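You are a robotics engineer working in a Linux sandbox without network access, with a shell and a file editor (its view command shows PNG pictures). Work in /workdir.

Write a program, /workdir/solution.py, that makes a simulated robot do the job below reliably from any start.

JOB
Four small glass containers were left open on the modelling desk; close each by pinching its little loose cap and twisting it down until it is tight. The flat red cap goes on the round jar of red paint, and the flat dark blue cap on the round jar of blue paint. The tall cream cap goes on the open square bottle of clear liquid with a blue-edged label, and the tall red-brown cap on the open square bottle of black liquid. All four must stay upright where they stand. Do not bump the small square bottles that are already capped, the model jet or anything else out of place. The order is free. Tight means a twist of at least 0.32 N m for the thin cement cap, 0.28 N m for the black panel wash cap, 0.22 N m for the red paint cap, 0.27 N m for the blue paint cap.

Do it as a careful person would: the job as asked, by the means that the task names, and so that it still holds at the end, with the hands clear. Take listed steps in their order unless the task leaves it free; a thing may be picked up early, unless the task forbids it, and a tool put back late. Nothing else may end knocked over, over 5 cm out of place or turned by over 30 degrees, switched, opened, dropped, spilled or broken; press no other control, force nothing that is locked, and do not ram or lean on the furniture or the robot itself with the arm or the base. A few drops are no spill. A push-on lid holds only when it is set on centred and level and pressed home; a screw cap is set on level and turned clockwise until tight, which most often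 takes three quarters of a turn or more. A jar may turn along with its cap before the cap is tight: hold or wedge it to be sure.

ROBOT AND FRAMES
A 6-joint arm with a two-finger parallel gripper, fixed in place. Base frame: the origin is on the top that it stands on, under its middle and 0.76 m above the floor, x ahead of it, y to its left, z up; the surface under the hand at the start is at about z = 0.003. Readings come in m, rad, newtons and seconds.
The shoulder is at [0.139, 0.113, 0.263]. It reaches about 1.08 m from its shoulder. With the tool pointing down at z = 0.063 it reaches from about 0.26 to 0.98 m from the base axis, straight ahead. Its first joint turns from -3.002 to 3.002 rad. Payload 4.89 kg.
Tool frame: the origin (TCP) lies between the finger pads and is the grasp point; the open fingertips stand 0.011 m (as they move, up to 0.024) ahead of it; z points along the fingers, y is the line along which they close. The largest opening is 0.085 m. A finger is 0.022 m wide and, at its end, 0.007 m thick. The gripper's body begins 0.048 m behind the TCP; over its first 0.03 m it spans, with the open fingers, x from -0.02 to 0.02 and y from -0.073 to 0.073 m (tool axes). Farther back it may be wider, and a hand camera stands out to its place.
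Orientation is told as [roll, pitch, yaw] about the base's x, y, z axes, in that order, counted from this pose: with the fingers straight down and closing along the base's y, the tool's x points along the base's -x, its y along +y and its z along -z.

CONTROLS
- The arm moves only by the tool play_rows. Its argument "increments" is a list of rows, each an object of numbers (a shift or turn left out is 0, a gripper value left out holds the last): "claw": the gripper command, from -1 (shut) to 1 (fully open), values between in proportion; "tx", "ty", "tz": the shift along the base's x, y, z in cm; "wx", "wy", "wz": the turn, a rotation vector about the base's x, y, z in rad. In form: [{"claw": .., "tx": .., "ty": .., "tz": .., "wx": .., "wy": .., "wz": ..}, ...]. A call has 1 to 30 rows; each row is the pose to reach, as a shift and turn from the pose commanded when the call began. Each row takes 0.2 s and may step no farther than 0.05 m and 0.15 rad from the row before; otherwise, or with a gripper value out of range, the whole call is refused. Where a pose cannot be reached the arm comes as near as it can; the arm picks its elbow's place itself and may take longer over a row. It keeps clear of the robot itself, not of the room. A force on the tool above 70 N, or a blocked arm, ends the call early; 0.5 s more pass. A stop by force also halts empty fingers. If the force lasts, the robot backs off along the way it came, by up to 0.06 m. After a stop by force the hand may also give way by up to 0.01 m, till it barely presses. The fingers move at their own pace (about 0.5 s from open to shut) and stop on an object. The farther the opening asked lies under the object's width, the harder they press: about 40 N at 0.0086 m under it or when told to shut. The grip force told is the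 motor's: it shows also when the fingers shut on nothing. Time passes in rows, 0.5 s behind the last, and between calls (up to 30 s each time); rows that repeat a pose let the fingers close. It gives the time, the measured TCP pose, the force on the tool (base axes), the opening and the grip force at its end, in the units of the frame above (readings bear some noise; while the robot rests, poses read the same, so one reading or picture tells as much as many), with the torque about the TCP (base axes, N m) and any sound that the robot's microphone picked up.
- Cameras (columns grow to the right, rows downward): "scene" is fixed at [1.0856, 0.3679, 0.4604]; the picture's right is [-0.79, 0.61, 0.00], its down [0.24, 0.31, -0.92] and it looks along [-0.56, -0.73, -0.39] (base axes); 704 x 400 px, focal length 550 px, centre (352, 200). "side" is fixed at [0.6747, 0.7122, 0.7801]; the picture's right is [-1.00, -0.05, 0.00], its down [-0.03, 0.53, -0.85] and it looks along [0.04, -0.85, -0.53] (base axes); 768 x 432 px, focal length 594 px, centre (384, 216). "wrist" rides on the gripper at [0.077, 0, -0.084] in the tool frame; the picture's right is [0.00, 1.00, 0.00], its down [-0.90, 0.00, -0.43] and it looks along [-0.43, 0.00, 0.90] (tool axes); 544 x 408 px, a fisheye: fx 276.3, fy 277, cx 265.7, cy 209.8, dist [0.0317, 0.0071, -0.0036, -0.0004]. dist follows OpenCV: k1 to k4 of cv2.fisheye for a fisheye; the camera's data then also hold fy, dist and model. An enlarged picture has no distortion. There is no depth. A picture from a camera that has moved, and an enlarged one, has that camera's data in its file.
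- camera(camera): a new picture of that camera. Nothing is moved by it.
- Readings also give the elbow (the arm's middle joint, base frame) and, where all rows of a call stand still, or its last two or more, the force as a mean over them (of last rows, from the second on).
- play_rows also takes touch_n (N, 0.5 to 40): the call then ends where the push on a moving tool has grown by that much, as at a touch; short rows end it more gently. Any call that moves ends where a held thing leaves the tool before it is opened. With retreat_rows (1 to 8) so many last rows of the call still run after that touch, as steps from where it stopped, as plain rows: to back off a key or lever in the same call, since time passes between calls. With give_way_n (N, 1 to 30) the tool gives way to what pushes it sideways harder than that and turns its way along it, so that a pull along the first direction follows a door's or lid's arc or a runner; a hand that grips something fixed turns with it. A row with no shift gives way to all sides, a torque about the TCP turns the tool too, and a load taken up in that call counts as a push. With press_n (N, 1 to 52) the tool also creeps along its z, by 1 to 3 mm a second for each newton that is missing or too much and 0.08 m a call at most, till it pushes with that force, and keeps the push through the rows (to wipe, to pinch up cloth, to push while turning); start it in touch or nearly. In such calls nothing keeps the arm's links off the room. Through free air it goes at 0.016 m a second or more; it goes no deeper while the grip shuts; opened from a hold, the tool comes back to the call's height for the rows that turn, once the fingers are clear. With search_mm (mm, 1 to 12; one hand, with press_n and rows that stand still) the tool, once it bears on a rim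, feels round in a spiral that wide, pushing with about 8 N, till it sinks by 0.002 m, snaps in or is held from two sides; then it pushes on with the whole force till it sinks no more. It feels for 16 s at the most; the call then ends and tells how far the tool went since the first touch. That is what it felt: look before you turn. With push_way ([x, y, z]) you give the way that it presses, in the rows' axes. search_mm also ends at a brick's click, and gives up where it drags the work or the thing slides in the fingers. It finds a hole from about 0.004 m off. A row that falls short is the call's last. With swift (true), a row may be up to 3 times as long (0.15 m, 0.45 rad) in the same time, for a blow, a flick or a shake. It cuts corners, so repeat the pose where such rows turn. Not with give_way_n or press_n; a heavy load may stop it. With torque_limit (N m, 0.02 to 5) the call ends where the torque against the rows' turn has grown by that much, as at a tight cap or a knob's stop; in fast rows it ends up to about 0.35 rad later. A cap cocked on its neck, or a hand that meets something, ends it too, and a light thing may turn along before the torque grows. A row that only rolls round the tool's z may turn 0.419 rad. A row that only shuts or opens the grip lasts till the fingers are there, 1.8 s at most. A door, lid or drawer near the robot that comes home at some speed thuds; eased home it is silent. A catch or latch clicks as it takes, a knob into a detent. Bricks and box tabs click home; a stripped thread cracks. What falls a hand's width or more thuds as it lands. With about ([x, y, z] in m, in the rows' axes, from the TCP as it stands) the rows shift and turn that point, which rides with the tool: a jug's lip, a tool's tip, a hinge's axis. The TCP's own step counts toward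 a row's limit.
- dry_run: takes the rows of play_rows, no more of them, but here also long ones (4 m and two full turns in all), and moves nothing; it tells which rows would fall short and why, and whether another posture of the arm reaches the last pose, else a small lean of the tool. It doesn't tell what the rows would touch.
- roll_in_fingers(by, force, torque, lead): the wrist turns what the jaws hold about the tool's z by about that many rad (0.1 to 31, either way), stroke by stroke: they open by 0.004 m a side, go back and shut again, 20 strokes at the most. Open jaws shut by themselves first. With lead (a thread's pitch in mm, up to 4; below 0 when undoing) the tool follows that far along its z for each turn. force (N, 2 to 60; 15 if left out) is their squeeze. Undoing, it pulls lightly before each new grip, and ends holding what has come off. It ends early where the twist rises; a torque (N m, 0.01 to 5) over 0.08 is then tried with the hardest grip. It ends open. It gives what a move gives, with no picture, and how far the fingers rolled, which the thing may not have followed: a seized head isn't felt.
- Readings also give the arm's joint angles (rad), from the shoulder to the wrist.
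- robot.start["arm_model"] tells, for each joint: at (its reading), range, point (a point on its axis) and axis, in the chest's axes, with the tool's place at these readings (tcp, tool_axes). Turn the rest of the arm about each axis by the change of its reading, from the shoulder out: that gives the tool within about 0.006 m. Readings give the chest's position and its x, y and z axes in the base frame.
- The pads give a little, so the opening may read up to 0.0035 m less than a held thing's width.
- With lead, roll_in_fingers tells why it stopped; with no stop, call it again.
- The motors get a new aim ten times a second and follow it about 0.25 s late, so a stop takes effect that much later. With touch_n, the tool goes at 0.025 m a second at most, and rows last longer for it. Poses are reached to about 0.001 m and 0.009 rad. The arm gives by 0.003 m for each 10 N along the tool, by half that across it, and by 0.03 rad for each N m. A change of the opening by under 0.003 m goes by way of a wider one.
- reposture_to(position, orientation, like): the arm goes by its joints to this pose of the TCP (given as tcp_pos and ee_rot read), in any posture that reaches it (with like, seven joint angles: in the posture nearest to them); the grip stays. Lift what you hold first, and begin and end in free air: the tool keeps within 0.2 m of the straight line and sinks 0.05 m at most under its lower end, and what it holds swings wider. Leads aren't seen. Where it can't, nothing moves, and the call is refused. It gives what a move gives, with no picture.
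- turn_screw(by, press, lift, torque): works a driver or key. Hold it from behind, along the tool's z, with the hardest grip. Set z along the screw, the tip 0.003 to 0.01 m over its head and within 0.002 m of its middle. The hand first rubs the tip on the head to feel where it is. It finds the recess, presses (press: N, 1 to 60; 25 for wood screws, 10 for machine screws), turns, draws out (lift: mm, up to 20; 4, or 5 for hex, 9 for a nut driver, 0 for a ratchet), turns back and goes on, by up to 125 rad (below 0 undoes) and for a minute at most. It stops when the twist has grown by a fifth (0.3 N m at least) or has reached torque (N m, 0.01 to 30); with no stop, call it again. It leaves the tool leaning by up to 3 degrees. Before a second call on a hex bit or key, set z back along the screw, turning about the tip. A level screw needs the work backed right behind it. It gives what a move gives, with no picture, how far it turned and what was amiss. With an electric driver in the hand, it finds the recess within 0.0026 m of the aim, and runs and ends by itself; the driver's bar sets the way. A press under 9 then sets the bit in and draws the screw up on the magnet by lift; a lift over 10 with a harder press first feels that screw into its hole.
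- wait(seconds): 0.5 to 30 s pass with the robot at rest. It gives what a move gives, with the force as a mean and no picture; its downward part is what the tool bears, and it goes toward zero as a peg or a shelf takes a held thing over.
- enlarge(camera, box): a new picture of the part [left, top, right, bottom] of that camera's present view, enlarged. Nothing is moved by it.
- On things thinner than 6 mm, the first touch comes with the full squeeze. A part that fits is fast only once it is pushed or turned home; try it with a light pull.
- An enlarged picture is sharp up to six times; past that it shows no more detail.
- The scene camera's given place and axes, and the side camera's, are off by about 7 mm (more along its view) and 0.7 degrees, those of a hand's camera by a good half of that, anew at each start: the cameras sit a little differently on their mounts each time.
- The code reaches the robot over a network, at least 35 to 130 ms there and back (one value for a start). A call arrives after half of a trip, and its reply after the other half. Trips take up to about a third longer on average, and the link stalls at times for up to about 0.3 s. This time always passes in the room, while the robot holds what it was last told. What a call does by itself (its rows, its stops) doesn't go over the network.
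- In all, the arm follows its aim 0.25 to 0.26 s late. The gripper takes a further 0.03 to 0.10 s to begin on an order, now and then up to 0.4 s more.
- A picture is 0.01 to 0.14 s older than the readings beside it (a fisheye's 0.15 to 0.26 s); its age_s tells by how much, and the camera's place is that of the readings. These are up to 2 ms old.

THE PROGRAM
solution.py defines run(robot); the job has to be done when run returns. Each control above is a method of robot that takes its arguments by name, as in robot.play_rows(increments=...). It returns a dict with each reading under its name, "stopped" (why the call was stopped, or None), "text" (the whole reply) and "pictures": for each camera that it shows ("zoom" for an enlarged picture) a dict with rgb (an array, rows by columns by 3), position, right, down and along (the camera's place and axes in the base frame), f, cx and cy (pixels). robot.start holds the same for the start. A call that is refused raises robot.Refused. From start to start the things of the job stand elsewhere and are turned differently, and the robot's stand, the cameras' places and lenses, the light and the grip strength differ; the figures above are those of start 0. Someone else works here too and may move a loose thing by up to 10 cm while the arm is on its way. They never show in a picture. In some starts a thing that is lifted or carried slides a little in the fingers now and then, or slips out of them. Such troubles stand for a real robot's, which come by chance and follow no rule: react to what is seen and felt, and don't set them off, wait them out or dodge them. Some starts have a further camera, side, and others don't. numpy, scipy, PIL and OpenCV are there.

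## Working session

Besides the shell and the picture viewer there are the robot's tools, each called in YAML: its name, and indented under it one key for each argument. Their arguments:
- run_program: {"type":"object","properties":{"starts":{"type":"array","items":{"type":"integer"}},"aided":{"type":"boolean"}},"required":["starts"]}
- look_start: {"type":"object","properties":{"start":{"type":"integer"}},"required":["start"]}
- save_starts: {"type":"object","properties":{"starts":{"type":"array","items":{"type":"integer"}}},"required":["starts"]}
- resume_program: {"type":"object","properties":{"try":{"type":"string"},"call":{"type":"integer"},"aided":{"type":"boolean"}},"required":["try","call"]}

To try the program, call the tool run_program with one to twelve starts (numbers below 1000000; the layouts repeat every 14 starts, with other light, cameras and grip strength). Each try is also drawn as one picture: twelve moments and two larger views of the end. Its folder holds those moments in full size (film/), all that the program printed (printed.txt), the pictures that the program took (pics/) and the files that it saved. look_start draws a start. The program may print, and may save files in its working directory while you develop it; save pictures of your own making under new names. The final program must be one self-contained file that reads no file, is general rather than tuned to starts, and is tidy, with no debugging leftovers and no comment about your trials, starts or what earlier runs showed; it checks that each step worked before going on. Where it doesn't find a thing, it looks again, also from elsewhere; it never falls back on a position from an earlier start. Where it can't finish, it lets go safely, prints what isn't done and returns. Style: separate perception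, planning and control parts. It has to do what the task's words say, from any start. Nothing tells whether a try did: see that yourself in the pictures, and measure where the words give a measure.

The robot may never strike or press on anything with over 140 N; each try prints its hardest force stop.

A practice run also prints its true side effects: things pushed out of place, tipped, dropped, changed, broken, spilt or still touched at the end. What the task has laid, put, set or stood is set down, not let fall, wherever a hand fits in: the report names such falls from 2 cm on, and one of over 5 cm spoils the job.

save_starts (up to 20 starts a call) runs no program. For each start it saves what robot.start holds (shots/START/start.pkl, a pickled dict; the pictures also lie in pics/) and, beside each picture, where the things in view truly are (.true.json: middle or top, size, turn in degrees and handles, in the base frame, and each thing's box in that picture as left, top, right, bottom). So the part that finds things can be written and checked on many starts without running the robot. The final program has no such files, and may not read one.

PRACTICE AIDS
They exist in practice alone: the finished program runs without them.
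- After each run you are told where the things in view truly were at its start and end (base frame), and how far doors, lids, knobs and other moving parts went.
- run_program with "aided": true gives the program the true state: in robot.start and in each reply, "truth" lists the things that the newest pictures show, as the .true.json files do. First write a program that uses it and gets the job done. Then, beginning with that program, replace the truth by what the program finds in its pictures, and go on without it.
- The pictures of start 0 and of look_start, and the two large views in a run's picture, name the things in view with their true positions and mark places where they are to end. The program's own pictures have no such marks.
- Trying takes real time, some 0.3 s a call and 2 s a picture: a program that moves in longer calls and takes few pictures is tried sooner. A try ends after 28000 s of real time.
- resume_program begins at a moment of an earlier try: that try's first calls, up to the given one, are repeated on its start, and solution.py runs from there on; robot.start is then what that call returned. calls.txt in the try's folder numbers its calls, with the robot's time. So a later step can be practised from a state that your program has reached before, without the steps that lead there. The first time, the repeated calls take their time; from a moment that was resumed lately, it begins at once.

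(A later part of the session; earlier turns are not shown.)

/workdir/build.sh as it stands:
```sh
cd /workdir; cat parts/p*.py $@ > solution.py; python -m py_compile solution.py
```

```bash
cd /workdir && sh build.sh && python dev/lint.py | tail -3 && md5sum solution.py tmp/final_v4.py && (OMP_NUM_THREADS=1 timeout 500 python dev/mock.py 5 move=2 slip=1 > tmp/m1.txt 2>&1 & OMP_NUM_THREADS=1 timeout 500 python dev/mock.py 0 miss=1 stall=3 force=1 lost=1 > tmp/m2.txt 2>&1; wait; tail -n 12 tmp/m1.txt | cut -c1-200; echo ----; tail -n 12 tmp/m2.txt | cut -c1-200)
```

```text
lines 1772 over 120: 0 max 120
85b58e7cb4998aa95c1f9fe0a076cc24  solution.py
ecdcc1305818df7f2c446c8f4e5171f0  tmp/final_v4.py
   FAULT slip
red paint jar: a move was cut short (held thing left)
   FAULT move
red paint jar: the red paint jar has been moved
   FAULT move
red paint jar: the red paint jar has been moved
red paint jar: closed and tight
blue paint jar: closed and tight
black panel wash: closed and tight
thin cement: closed and tight
calls 356 tight [0.292, 0.292, 0.36, 0.4] held None z 0.283
----
   FAULT lost
   FAULT miss
thin cement: the fingers did not close on the thin cement cap
   FAULT stall
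   FAULT stall
   FAULT stall
   FAULT force
red paint jar: closed and tight
blue paint jar: closed and tight
black panel wash: closed and tight
thin cement: closed and tight
calls 352 tight [0.292, 0.292, 0.36, 0.4] held None z 0.284
```

```bash
cd /workdir && cat dev/e61.py; cat parts/p8_task.py
```

```text
class _Restarted:
    def __init__(self, robot, start): self._robot, self.start, self.Refused = robot, start, robot.Refused
    def __getattr__(self, name): return getattr(self._robot, name)


def run(robot):
    global SIDESTEPS
    np.set_printoptions(precision=1, suppress=True, linewidth=200)
    arm = Arm(robot); arm.opening = 0.0
    pitch = min(PITCHES, key=lambda p: np.linalg.norm(tool_axes(arm.yaw(), p) - arm.axes))
    grip = next(g for g in pinches(JOBS[0].cap) if g.pitch == pitch)
    print("pitch", np.degrees(pitch), arm.width, arm.position)
    arm.move(arm.position + 0.12 * UP, arm.axes); arm.move(np.array([0.66, -0.25, 0.30]), tool_axes(arm.yaw()))
    start, pictures = dict(robot.start), {}
    for name in ("scene", "side", "wrist"):
        reply = robot.camera(camera=name); pictures[name] = reply["pictures"][name]
    start.update({k: reply[k] for k in ("tcp_pos", "ee_rot", "force", "width")}, pictures=pictures)
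    scout = Scout(Arm(_Restarted(robot, start))); hand = Hand(scout); capper = Capper(hand, JOBS[0])
    def report(tag):
        scout.face(scout.mat - [0, 0.1, 0], 0.37, scout.lamp[2], 0.0, 0.03)
        T = {t["name"]: (t["centre"], t.get("yaw")) for c in ("wrist", "scene") for t in robot.camera(camera=c)["truth"]}
        print(tag, [(k, T.get(k)) for k in ("model jet", "starboard wing", "red paint jar", "red paint cap")], "width", scout.arm.width, flush=True)
    persist(scout.survey)
    capper.carried, capper.home = grip, np.array([0.85, -0.04, 0.005]); capper._put_back()
    report("cap put back")
    inner = plan_way_in
    def logged(obstacles, points, stance, cap, rim):
        way = inner(obstacles, points, stance, cap, rim)
        print("way", way and (np.array(way) - rim).ravel() * 1000, "stance", np.degrees([stance.yaw, stance.grip.pitch, stance.sweep]), stance.cost, flush=True)
        return way
    globals()["plan_way_in"] = logged
    print("as it is:", capper.close()); report("after")
    if not scout.is_covered(JOBS[0]):
        SIDESTEPS = (0.006, 0.012, 0.018, 0.024)
        print("with a longer sidestep:", capper.close()); report("after")


# ======================================================================================
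# The task: looking round, and closing one container after the other
# ======================================================================================

TALLEST_CLUTTER = 0.19
DESK_RASTER = (-0.06, 0.07, 0.20, 0.33), np.arange(-0.15, 0.31, 0.075)
WIDE_RASTER = (0.38, 0.26, 0.14, 0.02, -0.10), np.arange(-0.25, 0.36, 0.12)
SEATING_PRESS, PINCH_PRESS, FINGERTIP_PRESS = 10.0, 23.0, 63.0
FIRST_TWIST = np.radians(40)
SLOW_TWIST, BRISK_TWIST = 0.06, 0.13  # rad per row
SEAT_TORQUE, SEAT_TOLERANCE = 0.08, 0.003  # N m, m
WIDE_MARGIN, LEAST_MARGIN = 0.08, 0.015  # N m over the twist that counts as tight
DESK_FRICTION = 0.29
ATTEMPTS = 6


class Scout:
    """Moves the hand's camera about, and keeps what is known of the desk."""

    def __init__(self, arm):
        self.arm, self.eye = arm, Eye(arm)
        self.places = {}
        self.mat = self.lamp = self.wall = self.obstacles = None
        self.views = self.cloud = self.white = None
        self.first_views = self.eye.all_round(arm.robot.start["pictures"])

    def points(self, *left_out):
        """The clutter and the things of the job, but for these."""
        hulls = [hull_of(kind, foot) for kind, foot in self.places.items() if kind not in left_out]
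        return np.vstack([self.cloud] + hulls)

    def has_found(self, job):
        return {job.cap, job.container} <= self.places.keys()

    def _gap(self, job):
        return (self.places[job.cap] - job.seat(self.places[job.container]))[2] if self.has_found(job) else -np.inf

    def is_covered(self, job):
        """Whether the cap is up on its container, be it only on the rim."""
        return self._gap(job) > -0.005

    def is_capped(self, job):
        """Whether the cap is over its container's neck."""
        return -0.005 < self._gap(job) < job.overlap - 0.002

    def note(self, kind, foot):
        """Keeps where a thing stands, or with None that it stands nowhere; a capped container goes with its cap."""
        self.places.pop(kind, None)
        if foot is not None:
            self.places[kind] = foot
        for job in JOBS:
            if kind is job.cap and self.is_covered(job):
                under = at_height(foot, self.places[job.container][2])
                if self.is_capped(job) or np.linalg.norm(under - self.places[job.container]) > 0.008:
                    self.places[job.container] = under
        self._map()

    def _vacate(self, kind, foot):
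        """Takes a thing of the job out of the clutter."""
        self.cloud = self.cloud[~belongs_to(self.cloud, kind, foot)]

    def _map(self):
        points = self.points()
        self.obstacles = Obstacles(self.arm.linkage, self.lamp, self.wall, points[points[:, 2] > self.mat[2] + 0.008])

    def _map_roughly(self, ceiling):
        self.wall = wall_behind(self.lamp)[0]
        self.obstacles = Obstacles(self.arm.linkage, self.lamp, self.wall, ceiling=ceiling)

    def reach(self, posture):
        """Goes to a posture, if it is one and there is a free way; tells whether it did."""
        route = None if posture is None else plan_route(self.obstacles, self.arm.posture(), posture)
        if route is not None:
            self.arm.travel(route)
        return route is not None

    def face(self, target, distance, yaw, pitch, berth):
        return self.reach(plan_view(self.obstacles, self.eye.in_tool.position, target, distance, yaw, pitch, berth))

    def _sight_lamp(self):
        """Finds the mat and, roughly, the lamp; while they can't be made out, the hand rises out of the way."""
        for _ in range(5):
            mat = find_mat(self.first_views, 0.0)
            self.lamp = mat and find_lamp(self.first_views, *mat)
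            if self.lamp is not None:
                return mat
            self.arm.feel_toward(self.arm.position + 0.04 * UP, self.arm.axes, 0.005)
            self.first_views = self.eye.all_round()
        raise Setback("the mat and the lamp can't be made out")

    def _view_lamp(self):
        """Looks at the lamp from two sides, again if it is not where it seemed, and returns the hand's views of it."""
        self.mat, mat_yaw = self._sight_lamp()
        self.arm.set_opening(0.02)
        views, lamp_views = self.first_views, []
        for swing in (-0.3, 0.5, -0.3, 0.5):
            toward, seemed = unit(at_height(self.lamp, 0.0) - self.mat), self.lamp
            self._map_roughly(min(TALLEST_CLUTTER, self.arm.position[2] - 0.05))
            if len(lamp_views) < 2 and self.face(self.mat + 0.32 * toward + 0.24 * UP, 0.42,
                                                 np.arctan2(toward[1], toward[0]) + swing, -0.9, 0.05):
                latest = self.eye.all_round()
                better = find_lamp(views + latest, self.mat, mat_yaw)
                views, self.lamp = latest, seemed if better is None else better
                if np.linalg.norm((self.lamp - seemed)[:2]) < 0.2:
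                    lamp_views += [view for view in latest if view.dist is not None]
        return lamp_views

    def _raster(self, across, along):
        """Views from above, of spots counted from the mat's middle toward the wall, and along it from the lamp."""
        yaw, views = self.lamp[2], []
        away = heading(yaw) * np.sign(heading(yaw) @ (self.mat - at_height(self.lamp, 0.0)))
        for row, depth in enumerate(across):
            for step in along[::1 - 2 * (row % 2)]:
                target = self.mat + step * away - depth * heading(yaw + np.pi / 2)
                if self.face(target, 0.37, yaw + np.pi * (row % 2 - 0.5), (0.27, 0.09)[len(views) % 2], 0.03):
                    views.append(self.eye.wide())
        if len(views) < 8:
            raise Setback("the desk can't be looked over")
        return views

    def survey(self):
        """Looks the desk over: gauges the camera's mount, and maps the lamp, the wall and the clutter."""
        lamp_views = self._view_lamp()
        self._map_roughly(TALLEST_CLUTTER)
        self.views = self._raster(*DESK_RASTER)
        self.eye.correction = find_mount(self.views)
        for view in self.views + lamp_views:
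            view.remount(self.eye.correction)
        if lamp_views:
            self.lamp = refine_lamp(lamp_views, self.lamp)
        self._map_clutter()

    def survey_again(self):
        self.views = self._raster(*DESK_RASTER)
        self._map_clutter()

    def _map_clutter(self):
        """Works out the clutter, the wall, the desk's level and the light from the latest views of the desk."""
        self.cloud = tidied(edge_cloud(self.views, 220, 0.22, 0.002, 2))
        for kind, foot in self.places.items():
            self._vacate(kind, foot)
        self.wall = find_wall(self.cloud, wall_behind(self.lamp)[0])
        self.mat = at_height(self.mat, np.median(self.cloud[abs(self.cloud[:, 2]) < 0.015, 2]))
        self.white = white_of(self.views)
        self._map()

    def _round(self, target, distance, take):
        """What take gives with the camera on three sides of the target."""
        way = 1 if self.arm.posture()[5] > 0 else -1
        yaws = np.arctan2(target[1], target[0]) - 0.25 + np.array([-2.1, 0.0, 2.1]) * way
        return [take() for yaw in yaws if self.face(target, distance, yaw, 0.0, 0.02)]

    def _was_empty(self, kind, foot):
        """Whether the survey saw nothing here, so that it is not a like thing among the clutter."""
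        return (belongs_to(self.cloud, kind, foot) & (self.cloud[:, 2] > foot[2] + kind.height / 2)).sum() < 20

    def _spots(self, kind):
        """Spots worth a close look: where the thing was or belongs, then round there, then all over the desk."""
        middle = self.mat - 0.1 * self.wall[:3]
        spots = [self.places[kind]] if kind in self.places else likely_spots(self.views, self.white, kind, middle, 0.42)
        yield from spots
        yield from [job.seat(self.places[job.container]) + 0.005 * UP for job in JOBS
                    if kind is job.cap and job.container in self.places and not self.is_covered(job)]
        if spots:
            last, below = spots[0], at_height(spots[0], self.mat[2])
            views = self._round(below, 0.3, self.eye.wide)
            if last[2] > below[2] + 0.02:
                raised = likely_spots(views, self.white, kind, last, 0.15)
                yield from (spot for spot in raised if self._was_empty(kind, spot))
            yield from likely_spots(views, self.white, kind, below, 0.18)
        self.views = self._raster(*WIDE_RASTER)
        yield from likely_spots(self.views, self.white, kind, middle, 0.5)

    def locate(self, kind):
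        """Finds a thing, makes sure of it from close by, and returns where its foot is."""
        missed = []
        for spot in self._spots(kind):
            target = spot + kind.rings[0][0] * UP
            views = self._round(target, 0.2, lambda: self.eye.close(target, 0.07))
            foot = identify(views, self.white, kind, spot, self.mat[2]) if len(views) > 1 else None
            if foot is not None:
                for vacated in [foot] + [old for old in missed[:1] if np.linalg.norm(old - foot) < 0.12]:
                    self._vacate(kind, vacated)
                self.note(kind, foot)
                return foot
            missed.append(spot)
        self.note(kind, None)
        raise Setback(f"the {kind.name} can't be found")

    def glance(self, kind, within):
        """Where one close look from here shows a thing, if that is so near to its known place, or None."""
        foot = self.places[kind]
        seen, match = fit_on_level([self.eye.close(foot + kind.rings[0][0] * UP, 0.045)], kind, foot)
        return seen if match > 0.22 and np.linalg.norm(seen - foot) < within else None

    def confirm(self, kind, within):
        """Where a thing is, by a glance or else by a search."""
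        seen = self.glance(kind, within)
        return self.locate(kind) if seen is None else seen

    def insist_on(self, kind):
        """Finds a thing anew, which is a setback if it is no longer where it was."""
        before = self.places[kind]
        if np.linalg.norm(self.locate(kind) - before) > 0.002:
            raise Setback(f"the {kind.name} has been moved")

    def check_round(self, job):
        """Looks whether the things of the other jobs that stood near this one's container have been moved."""
        here = self.places[job.container]
        for other in JOBS:
            for kind in (other.cap,) if self.is_covered(other) else (other.cap, other.container):
                foot = self.places.get(kind)
                if other is not job and foot is not None and np.linalg.norm(foot - here) < 0.19:
                    with suppress(Setback):
                        if self.face(foot + kind.rings[0][0] * UP, 0.22, self.arm.yaw(), 0.0, 0.02):
                            self.confirm(kind, 0.004)


class Hand:
    """Brings the hand down on things from above, and back up again."""

    def __init__(self, scout):
        self.arm, self.scout = scout.arm, scout
        self.low = False

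    def _go_to(self, position, axes):
        there = np.linalg.norm(self.arm.position - position) <= 0.002
        if not there and not self.scout.reach(self.arm.linkage.posture(position, axes)):
            raise Setback("there is no free way")
        self.arm.settle(position, axes)

    def hover(self, stance, place, kind=None):
        """Goes to stand off from a place, and makes sure that the thing there has not been moved."""
        if stance is None:
            raise Setback("there is no room for the hand")
        pose = stance.pose(stance.standoff(place))
        self._go_to(*pose)
        if kind and self.scout.glance(kind, 0.002) is None:
            self.scout.insist_on(kind)
            self._go_to(*pose)

    def descend(self, stance, place):
        self.low = True
        if self.arm.feel_toward(*stance.pose(place), 0.005):
            raise Setback("the hand met something on its way down")
        self.arm.settle(*stance.pose(place))

    def touch_down(self, stance, place):
        """Sinks till the held point rests on something, no lower than the place, and returns where it is then."""
        if not self.arm.feel_toward(*stance.pose(place), 0.0015):
            raise Setback("there was nothing to bear on")
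        return self.held_point(stance.grip)

    def held_point(self, grip):
        return self.arm.position + self.arm.axes @ grip.hold

    def slide_over(self, grip, place):
        """Brings what is pinched back over its place, if it has been dragged aside."""
        aside = at_height(place - self.held_point(grip), 0.0)
        if np.linalg.norm(aside) > 0.0015:
            self.arm.move(self.arm.position + aside, self.arm.axes)

    def turned(self, stance):
        """How far the hand has turned clockwise from the start of its stance."""
        return -turn_between(stance.pose(self.arm.position)[1], self.arm.axes)[2]

    def pinching(self, cap):
        return abs(self.arm.width - 2 * cap.radius) < 0.003

    def pinch(self, cap, foot, grip):
        """Shuts the fingers on the cap whose foot is here, and returns the grip as it has turned out."""
        arm = self.arm
        arm.set_opening(0.0)
        if not self.pinching(cap):
            self.open_round(cap)
            raise Setback(f"the fingers did not close on the {cap.name}")
        return replace(grip, hold=arm.axes.T @ (foot - arm.position) * [1, 0, 1])

    def open_round(self, cap):
        self.arm.set_opening(2 * cap.radius + FINGER_GAP)

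    def rise(self, straight_up=0.002):
        """Leaves the work: first straight up, and then back the way that the fingers point."""
        if self.low:
            self.arm.relieve(self.arm.position)
            self.arm.lift_off(straight_up)
            self.arm.move(self.arm.position - HOVER * self.arm.axes[:, 2], self.arm.axes)
            self.low = False


class Capper:
    """Does one job: picks the cap up, sets it on its container, screws it down and tightens it."""

    def __init__(self, hand, job):
        self.hand, self.arm, self.scout = hand, hand.arm, hand.scout
        self.job, self.cap, self.container, self.places = job, job.cap, job.container, hand.scout.places
        self.carried = None
        self.home = None

    def _turnings(self, grips):
        others = self.scout.points(self.cap, self.container)
        return turning_stances(self.scout.obstacles, others, self.job, self.places[self.container], grips)

    def pick_stance(self):
        if not self.scout.has_found(self.job):
            return None
        turnings = self._turnings(pinches(self.cap))
        return plan_pick(self.scout.obstacles, self.scout.points(self.cap), self.cap, self.places[self.cap], turnings)

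    def _pick(self):
        """Pinches the cap where it lies and lifts it."""
        hand, foot, stance = self.hand, self.places[self.cap], self.pick_stance()
        hand.open_round(self.cap)
        hand.hover(stance, foot, self.cap)
        hand.descend(stance, foot)
        self.carried = hand.pinch(self.cap, foot, stance.grip)
        self.home = foot
        self.scout.note(self.cap, None)
        hand.rise()

    def _inspect(self):
        """Draws the hand back and makes sure that the cap sits on the neck."""
        self.hand.rise()
        self.scout.locate(self.cap)
        if not self.scout.is_capped(self.job):
            raise Setback(f"the {self.cap.name} does not sit on the neck")

    def _engages(self, stance):
        """Gives the pinched cap a first twist; one that stalls is turned back, since it may not be over the neck."""
        hand, arm, grip = self.hand, self.arm, stance.grip
        arm.press(PINCH_PRESS, hand.held_point(grip))
        stalled = arm.twist(hand.held_point(grip), min(stance.sweep, FIRST_TWIST), SLOW_TWIST, 0.75 * SEAT_TORQUE)
        if stalled:
            arm.press(SEATING_PRESS, hand.held_point(grip))
            arm.twist(hand.held_point(grip), -max(hand.turned(stance), 0.02), SLOW_TWIST, 2 * SEAT_TORQUE)
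        arm.relieve(hand.held_point(grip))
        return not stalled

    def _work_in(self, stance, touched):
        """Works the pinched cap, which has just touched the neck, over it and into the thread."""
        hand, arm, rim = self.hand, self.arm, self.places[self.container][2] + self.container.height
        arm.press(SEATING_PRESS, touched)
        if hand.held_point(stance.grip)[2] > max(touched[2] - 0.0028, rim - 0.0022):
            arm.feel_for_hole()
        if not self._engages(stance):
            arm.feel_for_hole()
            self._engages(stance)

    def _start_thread(self, stance):
        """Lowers the carried cap on the neck and starts it there.

        The cap is then never lifted off, lest the container come along. A touch below the seat means that the cap has
        slid up between the fingers, whose tips must not bear on the container.
        """
        hand, foot = self.hand, self.places[self.container]
        seat = self.job.seat(foot)
        touched = hand.touch_down(stance, seat - 0.014 * UP)
        self.carried = None
        self.scout.note(self.cap, at_height(touched, foot[2] + self.container.height))
        if touched[2] > seat[2]:
            self._work_in(stance, touched)
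        hand.open_round(self.cap)
        self._inspect()

    def _set_on(self):
        """Brings the carried cap over the neck, watching that the container is still there, and starts it."""
        hand, scout, rim = self.hand, self.scout, self.places[self.container] + self.container.height * UP
        stance, = self._turnings([self.carried])
        way = stance and plan_way_in(scout.obstacles, scout.points(self.cap, self.container), stance, self.cap, rim)
        if not way:
            raise Setback(f"there is no room to bring the {self.cap.name} in")
        hand.hover(stance, at_height(way[0], rim[2]), self.container)
        if not hand.pinching(self.cap):
            raise Setback(f"the {self.cap.name} has slipped out")
        hand.descend(stance, way[0])
        if scout.glance(self.container, 0.004) is None:
            hand.rise()
            scout.insist_on(self.container)
            hand.hover(stance, at_height(way[0], rim[2]))
            hand.descend(stance, way[0])
        for place in way[1:]:
            hand.descend(stance, place)
        self._start_thread(stance)

    def _straddle(self):
        """Brings the open fingers down round the cap on its container, and returns the stance to turn it in."""
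        hand, foot = self.hand, self.places[self.cap]
        self.scout.check_round(self.job)
        stance = cheapest(self._turnings(pinches(self.cap)))
        hand.open_round(self.cap)
        hand.hover(stance, foot, self.cap)
        hand.descend(stance, foot)
        return stance

    def _set_right(self):
        """Eases a cap that lies on the rim over to the middle, and starts it anew."""
        hand, stance, foot = self.hand, self._straddle(), self.places[self.cap]
        self.carried = hand.pinch(self.cap, foot, stance.grip)
        stance = replace(stance, grip=self.carried)
        self.arm.lift_off(0.003)
        self.arm.settle(*stance.pose(at_height(self.places[self.container], foot[2] + 0.003)))
        self._start_thread(stance)

    def _stroke(self, stance, sweep, pace, place):
        """Pinches the cap, twists it and lets go of it over its place; tells whether the twist stalled."""
        hand, arm, foot = self.hand, self.arm, self.places[self.cap]
        grip = hand.pinch(self.cap, foot, stance.grip)
        arm.press(PINCH_PRESS, hand.held_point(grip))
        stalled = arm.twist(hand.held_point(grip), sweep, pace, SEAT_TORQUE)
        arm.relieve(hand.held_point(grip))
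        hand.slide_over(grip, place)
        level = max(foot[2] - THREAD_LEAD * hand.turned(stance), place[2])
        self.scout.note(self.cap, at_height(hand.held_point(grip), level))
        hand.open_round(self.cap)
        return stalled

    def _screw_down(self):
        """Twists the cap on the neck, stroke by stroke, till it stalls twice running."""
        hand, arm, stance = self.hand, self.arm, self._straddle()
        seat = self.job.seat(self.places[self.container])
        stalls, turn_left = 0, (self.places[self.cap][2] - seat[2] + SEAT_TOLERANCE) / THREAD_LEAD
        while True:
            sweep, pace = (SWEEPS[0], SLOW_TWIST) if stalls else (stance.sweep, BRISK_TWIST)
            stalls = stalls + 1 if self._stroke(stance, sweep, pace, seat) else 0
            turned, foot = hand.turned(stance), self.places[self.cap]
            turn_left -= max(turned, 0.1)
            if stalls > 1 or turn_left < 0:
                break
            arm.follow(*stance.pose(foot, np.linspace(turned, 0, 150)))
            arm.settle(*stance.pose(foot))
        self._inspect()

    def _bear_and_twist(self, stance, torque):
        """Pins the container down through its cap and twists; tells whether the torque was felt, None if cut short."""
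        hand, arm = self.hand, self.arm
        top = self.job.seat(self.places[self.container]) + self.cap.height * UP
        hand.hover(stance, top)
        hand.descend(stance, self.places[self.cap] + (self.cap.height + PRESS_RISE) * UP)
        pivot = hand.touch_down(stance, top - 0.005 * UP)
        if pivot[2] > top[2] + SEAT_TOLERANCE:
            raise Setback(f"the {self.cap.name} is not screwed down")
        felt = None
        with suppress(Setback):
            arm.press(FINGERTIP_PRESS, pivot)
            felt = arm.twist(pivot, stance.sweep, BRISK_TWIST, torque)
        arm.relieve(pivot)
        hand.rise(PRESS_RISE)
        self.scout.note(self.cap, self.scout.confirm(self.cap, 0.008))
        return felt

    def _tighten(self):
        """Twists till the torque is felt: once with a wide margin, or twice where the footing leaves little."""
        scout, job, foot = self.scout, self.job, self.places[self.cap]
        stance = plan_press(scout.obstacles, scout.points(self.cap, self.container), foot + self.cap.height * UP)
        self.arm.set_opening(0.0)
        proofs, margin = 0, min(WIDE_MARGIN, DESK_FRICTION * FINGERTIP_PRESS * self.container.radius - job.torque)
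        for _ in range(7):
            felt = self._bear_and_twist(stance, job.torque + margin)
            if felt:
                proofs += 2 if margin > 0.05 else 1
            if felt is not None:
                margin = LEAST_MARGIN
            if np.linalg.norm(self.places[self.cap] - foot) > 0.015:
                raise Setback(f"the {self.container.name} is not where it stood")
            if proofs > 1:
                return
        raise Setback(f"the {self.container.name} turns along with its cap")

    def _get_clear(self):
        """Leaves the work after a setback; a cap that is still carried stays in the hand."""
        hand = self.hand
        if self.carried and not hand.pinching(self.cap):
            self.carried = None
            self.scout.note(self.cap, at_height(self.arm.position, self.scout.mat[2]))
        if hand.low and not self.carried and hand.pinching(self.cap):
            self.arm.relieve(self.arm.position)
            hand.open_round(self.cap)
        hand.rise(0.012 if self.carried else 0.002)

    def _lay_down(self, position, axes):
        """Sinks toward a pose till the carried cap rests on something, and lets go of it there."""
        hand, arm = self.hand, self.arm
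        hand.low = True
        arm.feel_toward(position, axes, 0.003)
        hand.open_round(self.cap)
        self.scout.note(self.cap, hand.held_point(self.carried))
        self.carried = None
        hand.rise()

    def _put_back(self):
        """Sets a cap that is still carried down where it was taken from the desk."""
        if self.carried:
            near = within_reach(self.scout.points(), self.home, self.home[2])
            stance = best_stance(self.scout.obstacles, near, self.home, self.carried)
            self.hand.hover(stance, self.home)
            self._lay_down(*stance.pose(self.home - 0.008 * UP))

    def _let_go(self):
        """Frees the hand: a cap that can't be put back is set down where it is."""
        for _ in range(3):
            with suppress(Setback):
                self._get_clear()
                self._put_back()
                return
        if self.carried:
            self._lay_down(at_height(self.arm.position, self.scout.mat[2]), self.arm.axes)

    def look(self):
        """Finds the cap, unless it is in the hand, and the container, unless the cap hides it."""
        if not self.carried:
            self.scout.locate(self.cap)
        if not self.scout.is_covered(self.job):
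            self.scout.locate(self.container)

    def close(self):
        """Does the job, starting again after setbacks; returns None, or what stood in the way."""
        troubles = []
        for attempt in range(ATTEMPTS):
            try:
                self._get_clear()
                if attempt % 3 == 2:
                    self._put_back()
                if attempt or not self.scout.has_found(self.job):
                    self.look()
                if self.carried or not self.scout.is_covered(self.job):
                    if not self.carried:
                        self._pick()
                    self._set_on()
                elif not self.scout.is_capped(self.job):
                    self._set_right()
                self._screw_down()
                self._tighten()
                return None
            except Setback as setback:
                troubles.append(str(setback))
                print(f"{self.container.name}: {setback}")
                if troubles.count(troubles[-1]) > 2:
                    break
        self._let_go()
        return troubles[-1]


def persist(step):
    """Takes a step, and after a setback twice more."""
    for _ in range(2):
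        try:
            return step()
        except Setback as setback:
            print(f"Trying again: {setback}")
    return step()


def close_all(troubles):
    """Does the jobs that are still open, the most cramped first, and notes what stood in the way of each."""
    cappers = [capper for capper, trouble in troubles.items() if trouble]
    for capper in cappers:
        with suppress(Setback):
            capper.look()
    stances = {capper: capper.pick_stance() for capper in cappers}
    for capper in sorted(cappers, key=lambda capper: -stances[capper].cost if stances[capper] else 0):
        troubles[capper] = capper.close()


def run(robot):
    """Closes the four containers, with a second round for any that is left, and leaves the hand high over the desk."""
    scout = Scout(Arm(robot))
    hand = Hand(scout)
    troubles = {Capper(hand, job): "not reached" for job in JOBS}
    try:
        persist(scout.survey)
        close_all(troubles)
        if any(troubles.values()):
            persist(scout.survey_again)
            close_all(troubles)
        scout.face(scout.mat, 0.37, scout.lamp[2], 0.0, 0.03)
    except Setback as setback:
        print(f"Giving up: {setback}")
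    for capper, trouble in troubles.items():
        print(f"{capper.container.name}: " + (f"not done ({trouble})" if trouble else "closed and tight"))
```

```bash
cd /workdir && cp solution.py tmp/final_v5.py && rm -rf old/parts_v5 && cp -r parts old/parts_v5 && python - <<'E'
s=open('dev/e61.py').read()
s=s.replace("""    start.update({k: reply[k]""","""    reply = robot.wait(seconds=0.5)
    start.update({k: reply[k]""")
open('dev/e61.py','w').write(s)
E
sh build.sh dev/e61.py && grep -n "class Arm" -A32 parts/p7_arm.py | cut -c1-140
```

```text
17:class Arm:
18-    """Drives the robot in absolute poses and keeps its latest readings."""
19-
20-    def __init__(self, robot):
21-        self.robot = robot
22-        self.linkage = Linkage(robot.start)
23-        self.opening = FULL_OPENING
24-        self._read(robot.start)
25-
26-    def call(self, control, **arguments):
27-        try:
28-            return getattr(self.robot, control)(**arguments)
29-        except self.robot.Refused as refusal:
30-            raise Setback(f"{control} was refused ({refusal})") from refusal
31-
32-    def _read(self, reply):
33-        self.position = np.array(reply["tcp_pos"], float)
34-        self.axes = Rotation.from_euler("xyz", reply["ee_rot"]).as_matrix() @ FINGERS_DOWN
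35-        self.force = np.array(reply["force"], float)
36-        self.width = reply["width"]
37-        return reply.get("stopped")
38-
39-    def _play(self, steps, rest=1, **options):
40-        """Plays rows of (shift, turn), the last one repeated, and tells why they stopped, if they did."""
41-        claw = float(np.clip(2 * self.opening / FULL_OPENING - 1, -1, 1))
42-        rows = [dict(zip(("tx", "ty", "tz", "wx", "wy", "wz"), map(float, np.r_[100 * step[:3], step[3:]])), claw=claw)
43-                for step in list(steps) + [steps[-1]] * rest]
44-        return self._read(self.call("play_rows", increments=rows, **options))
45-
46-    def _ramp(self, step, count, **options):
47-        return self._play(np.linspace(0, 1, count + 1)[1:, None] * step, **options)
48-
49-    def _error(self, position, axes):
```

resume_program:
  try: "048_start130"
  call: 487
  aided: true

```text
start 130: the program ran to its end; ended at 1732 s after 326 calls; force stops 0; side effects: none; picture: runs/053_start130/film.png
truly, at the start (base frame, m): black panel wash middle [0.677, -0.354, 0.028], turned -159.0 degrees; thin cement middle [0.818, -0.352, 0.028], turned -160.0 degrees; red paint jar middle [0.767, -0.444, 0.024], turned 127.0 degrees; blue paint jar middle [0.838, -0.427, 0.024], turned 170.0 degrees; grey panel wash middle [0.65, -0.43, 0.028], turned -150.0 degrees; desk lamp shade middle [0.445, -0.19, 0.283], turned to 0.0 degrees (shut 0.0, open 45.0); port wing middle [0.617, -0.087, 0.072], turned -138.0 degrees; cockpit canopy middle [0.69, -0.045, 0.012], turned 172.0 degrees; port tailplane middle [0.569, -0.177, 0.061], turned to 0.0 degrees (shut 0.0, open 16.0); port wheel middle [0.663, -0.144, 0.035], turned -150.0 degrees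; masking marker middle [0.393, -0.073, 0.009], turned -180.0 degrees; model jet middle [0.736, -0.16, 0.075], turned -150.0 degrees; missile pylon middle [0.77, -0.105, 0.031], turned -136.0 degrees; lid middle [0.343, -0.093, 0.009], turned 179.0 degrees; work mat middle [0.729, -0.148, 0.004], turned 180.0 degrees; turntable plate middle [0.747, -0.162, 0.02], turned to -0.0 degrees (shut 0.0, open 360.0)
truly, at the end (base frame, m): black panel wash middle [0.677, -0.354, 0.028], turned -159.0 degrees; thin cement middle [0.823, -0.345, 0.028], turned -148.0 degrees; red paint jar middle [0.752, -0.369, 0.024], turned 113.0 degrees; blue paint jar middle [0.84, -0.427, 0.024], turned 148.0 degrees; grey panel wash middle [0.65, -0.43, 0.028], turned -150.0 degrees; starboard wing middle [0.74, -0.299, 0.072], turned 18.0 degrees; model jet middle [0.736, -0.16, 0.075], turned -150.0 degrees; starboard tailplane middle [0.639, -0.296, 0.061], turned to 0.0 degrees (shut 0.0, open 16.0); thin cement cap middle [0.823, -0.345, 0.056], turned -180.0 degrees; red paint cap middle [0.752, -0.369, 0.042], turned -28.0 degrees; turntable plate middle [0.747, -0.162, 0.02], turned to -0.0 degrees (shut 0.0, open 360.0); port wheel middle [0.663, -0.144, 0.035], turned -150.0 degrees; port wing middle [0.617, -0.087, 0.072], turned -138.0 degrees; paint turntable middle [0.747, -0.162, 0.009], turned 180.0 degrees; port tailplane middle [0.569, -0.177, 0.061], turned to 0.0 degrees (shut 0.0, open 16.0); missile pylon middle [0.77, -0.105, 0.031], turned -136.0 degrees
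truly, parts that move: desk lamp shade turns from 0 (shut) to 45 (open) degrees: 0 at the start, 0 to 0 on the way, 0 at the end; port tailplane turns from 0 (shut) to 16 (open) degrees: 0 at the start, 0 to 0 on the way, 0 at the end; turntable plate turns from 0 (shut) to 360 (open) degrees: -0 at the start, -0 to -0 on the way, -0 at the end; starboard wing spar turns from 48 (shut) to 0 (open) degrees: 0 at the start, 0 to 0 on the way, 0 at the end; starboard tailplane turns from 0 (shut) to 16 (open) degrees: 0 at the start, 0 to 0 on the way, 0 at the end; port wing spar turns from 48 (shut) to 0 (open) degrees: 0 at the start, 0 to 0 on the way, 0 at the end; airbrush trigger slides from 0 (shut) to 3 (open) mm: -0 at the start, -0 to -0 on the way, -0 at the end
pitch -8.0 0.0303 [ 0.8 -0.4  0.1]
cap put back [('model jet', ([0.736, -0.16, 0.075], -150.0)), ('starboard wing', ([0.74, -0.299, 0.072], 18.0)), ('red paint jar', ([0.751, -0.371, 0.024], 129.0)), ('red paint cap', None)] width 0.0392
way [ -6.  -10.4  18.   -6.  -10.4   4.    0.    0.    4. ] stance [100.  -8.  40.] 1.2146061809231563
red paint jar: there is no room for the hand
red paint jar: there is no room for the hand
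red paint jar: there is no room for the hand
as it is: there is no room for the hand
after [('model jet', ([0.736, -0.16, 0.075], -150.0)), ('starboard wing', ([0.74, -0.299, 0.072], 18.0)), ('red paint jar', ([0.752, -0.369, 0.024], 113.0)), ('red paint cap', ([0.752, -0.369, 0.042], -28.0))] width 0.0003
```

```bash
cd /workdir && sh build.sh && md5sum solution.py tmp/final_v5.py && cat runs/053_start130/printed.txt | cut -c1-200 | tail -12
```

```text
85b58e7cb4998aa95c1f9fe0a076cc24  solution.py
85b58e7cb4998aa95c1f9fe0a076cc24  tmp/final_v5.py
pitch -8.0 0.0303 [ 0.8 -0.4  0.1]
cap put back [('model jet', ([0.736, -0.16, 0.075], -150.0)), ('starboard wing', ([0.74, -0.299, 0.072], 18.0)), ('red paint jar', ([0.751, -0.371, 0.024], 129.0)), ('red paint cap', None)] width 0.03
way [ -6.  -10.4  18.   -6.  -10.4   4.    0.    0.    4. ] stance [100.  -8.  40.] 1.2146061809231563
red paint jar: there is no room for the hand
red paint jar: there is no room for the hand
red paint jar: there is no room for the hand
as it is: there is no room for the hand
after [('model jet', ([0.736, -0.16, 0.075], -150.0)), ('starboard wing', ([0.74, -0.299, 0.072], 18.0)), ('red paint jar', ([0.752, -0.369, 0.024], 113.0)), ('red paint cap', ([0.752, -0.369, 0.042],
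```

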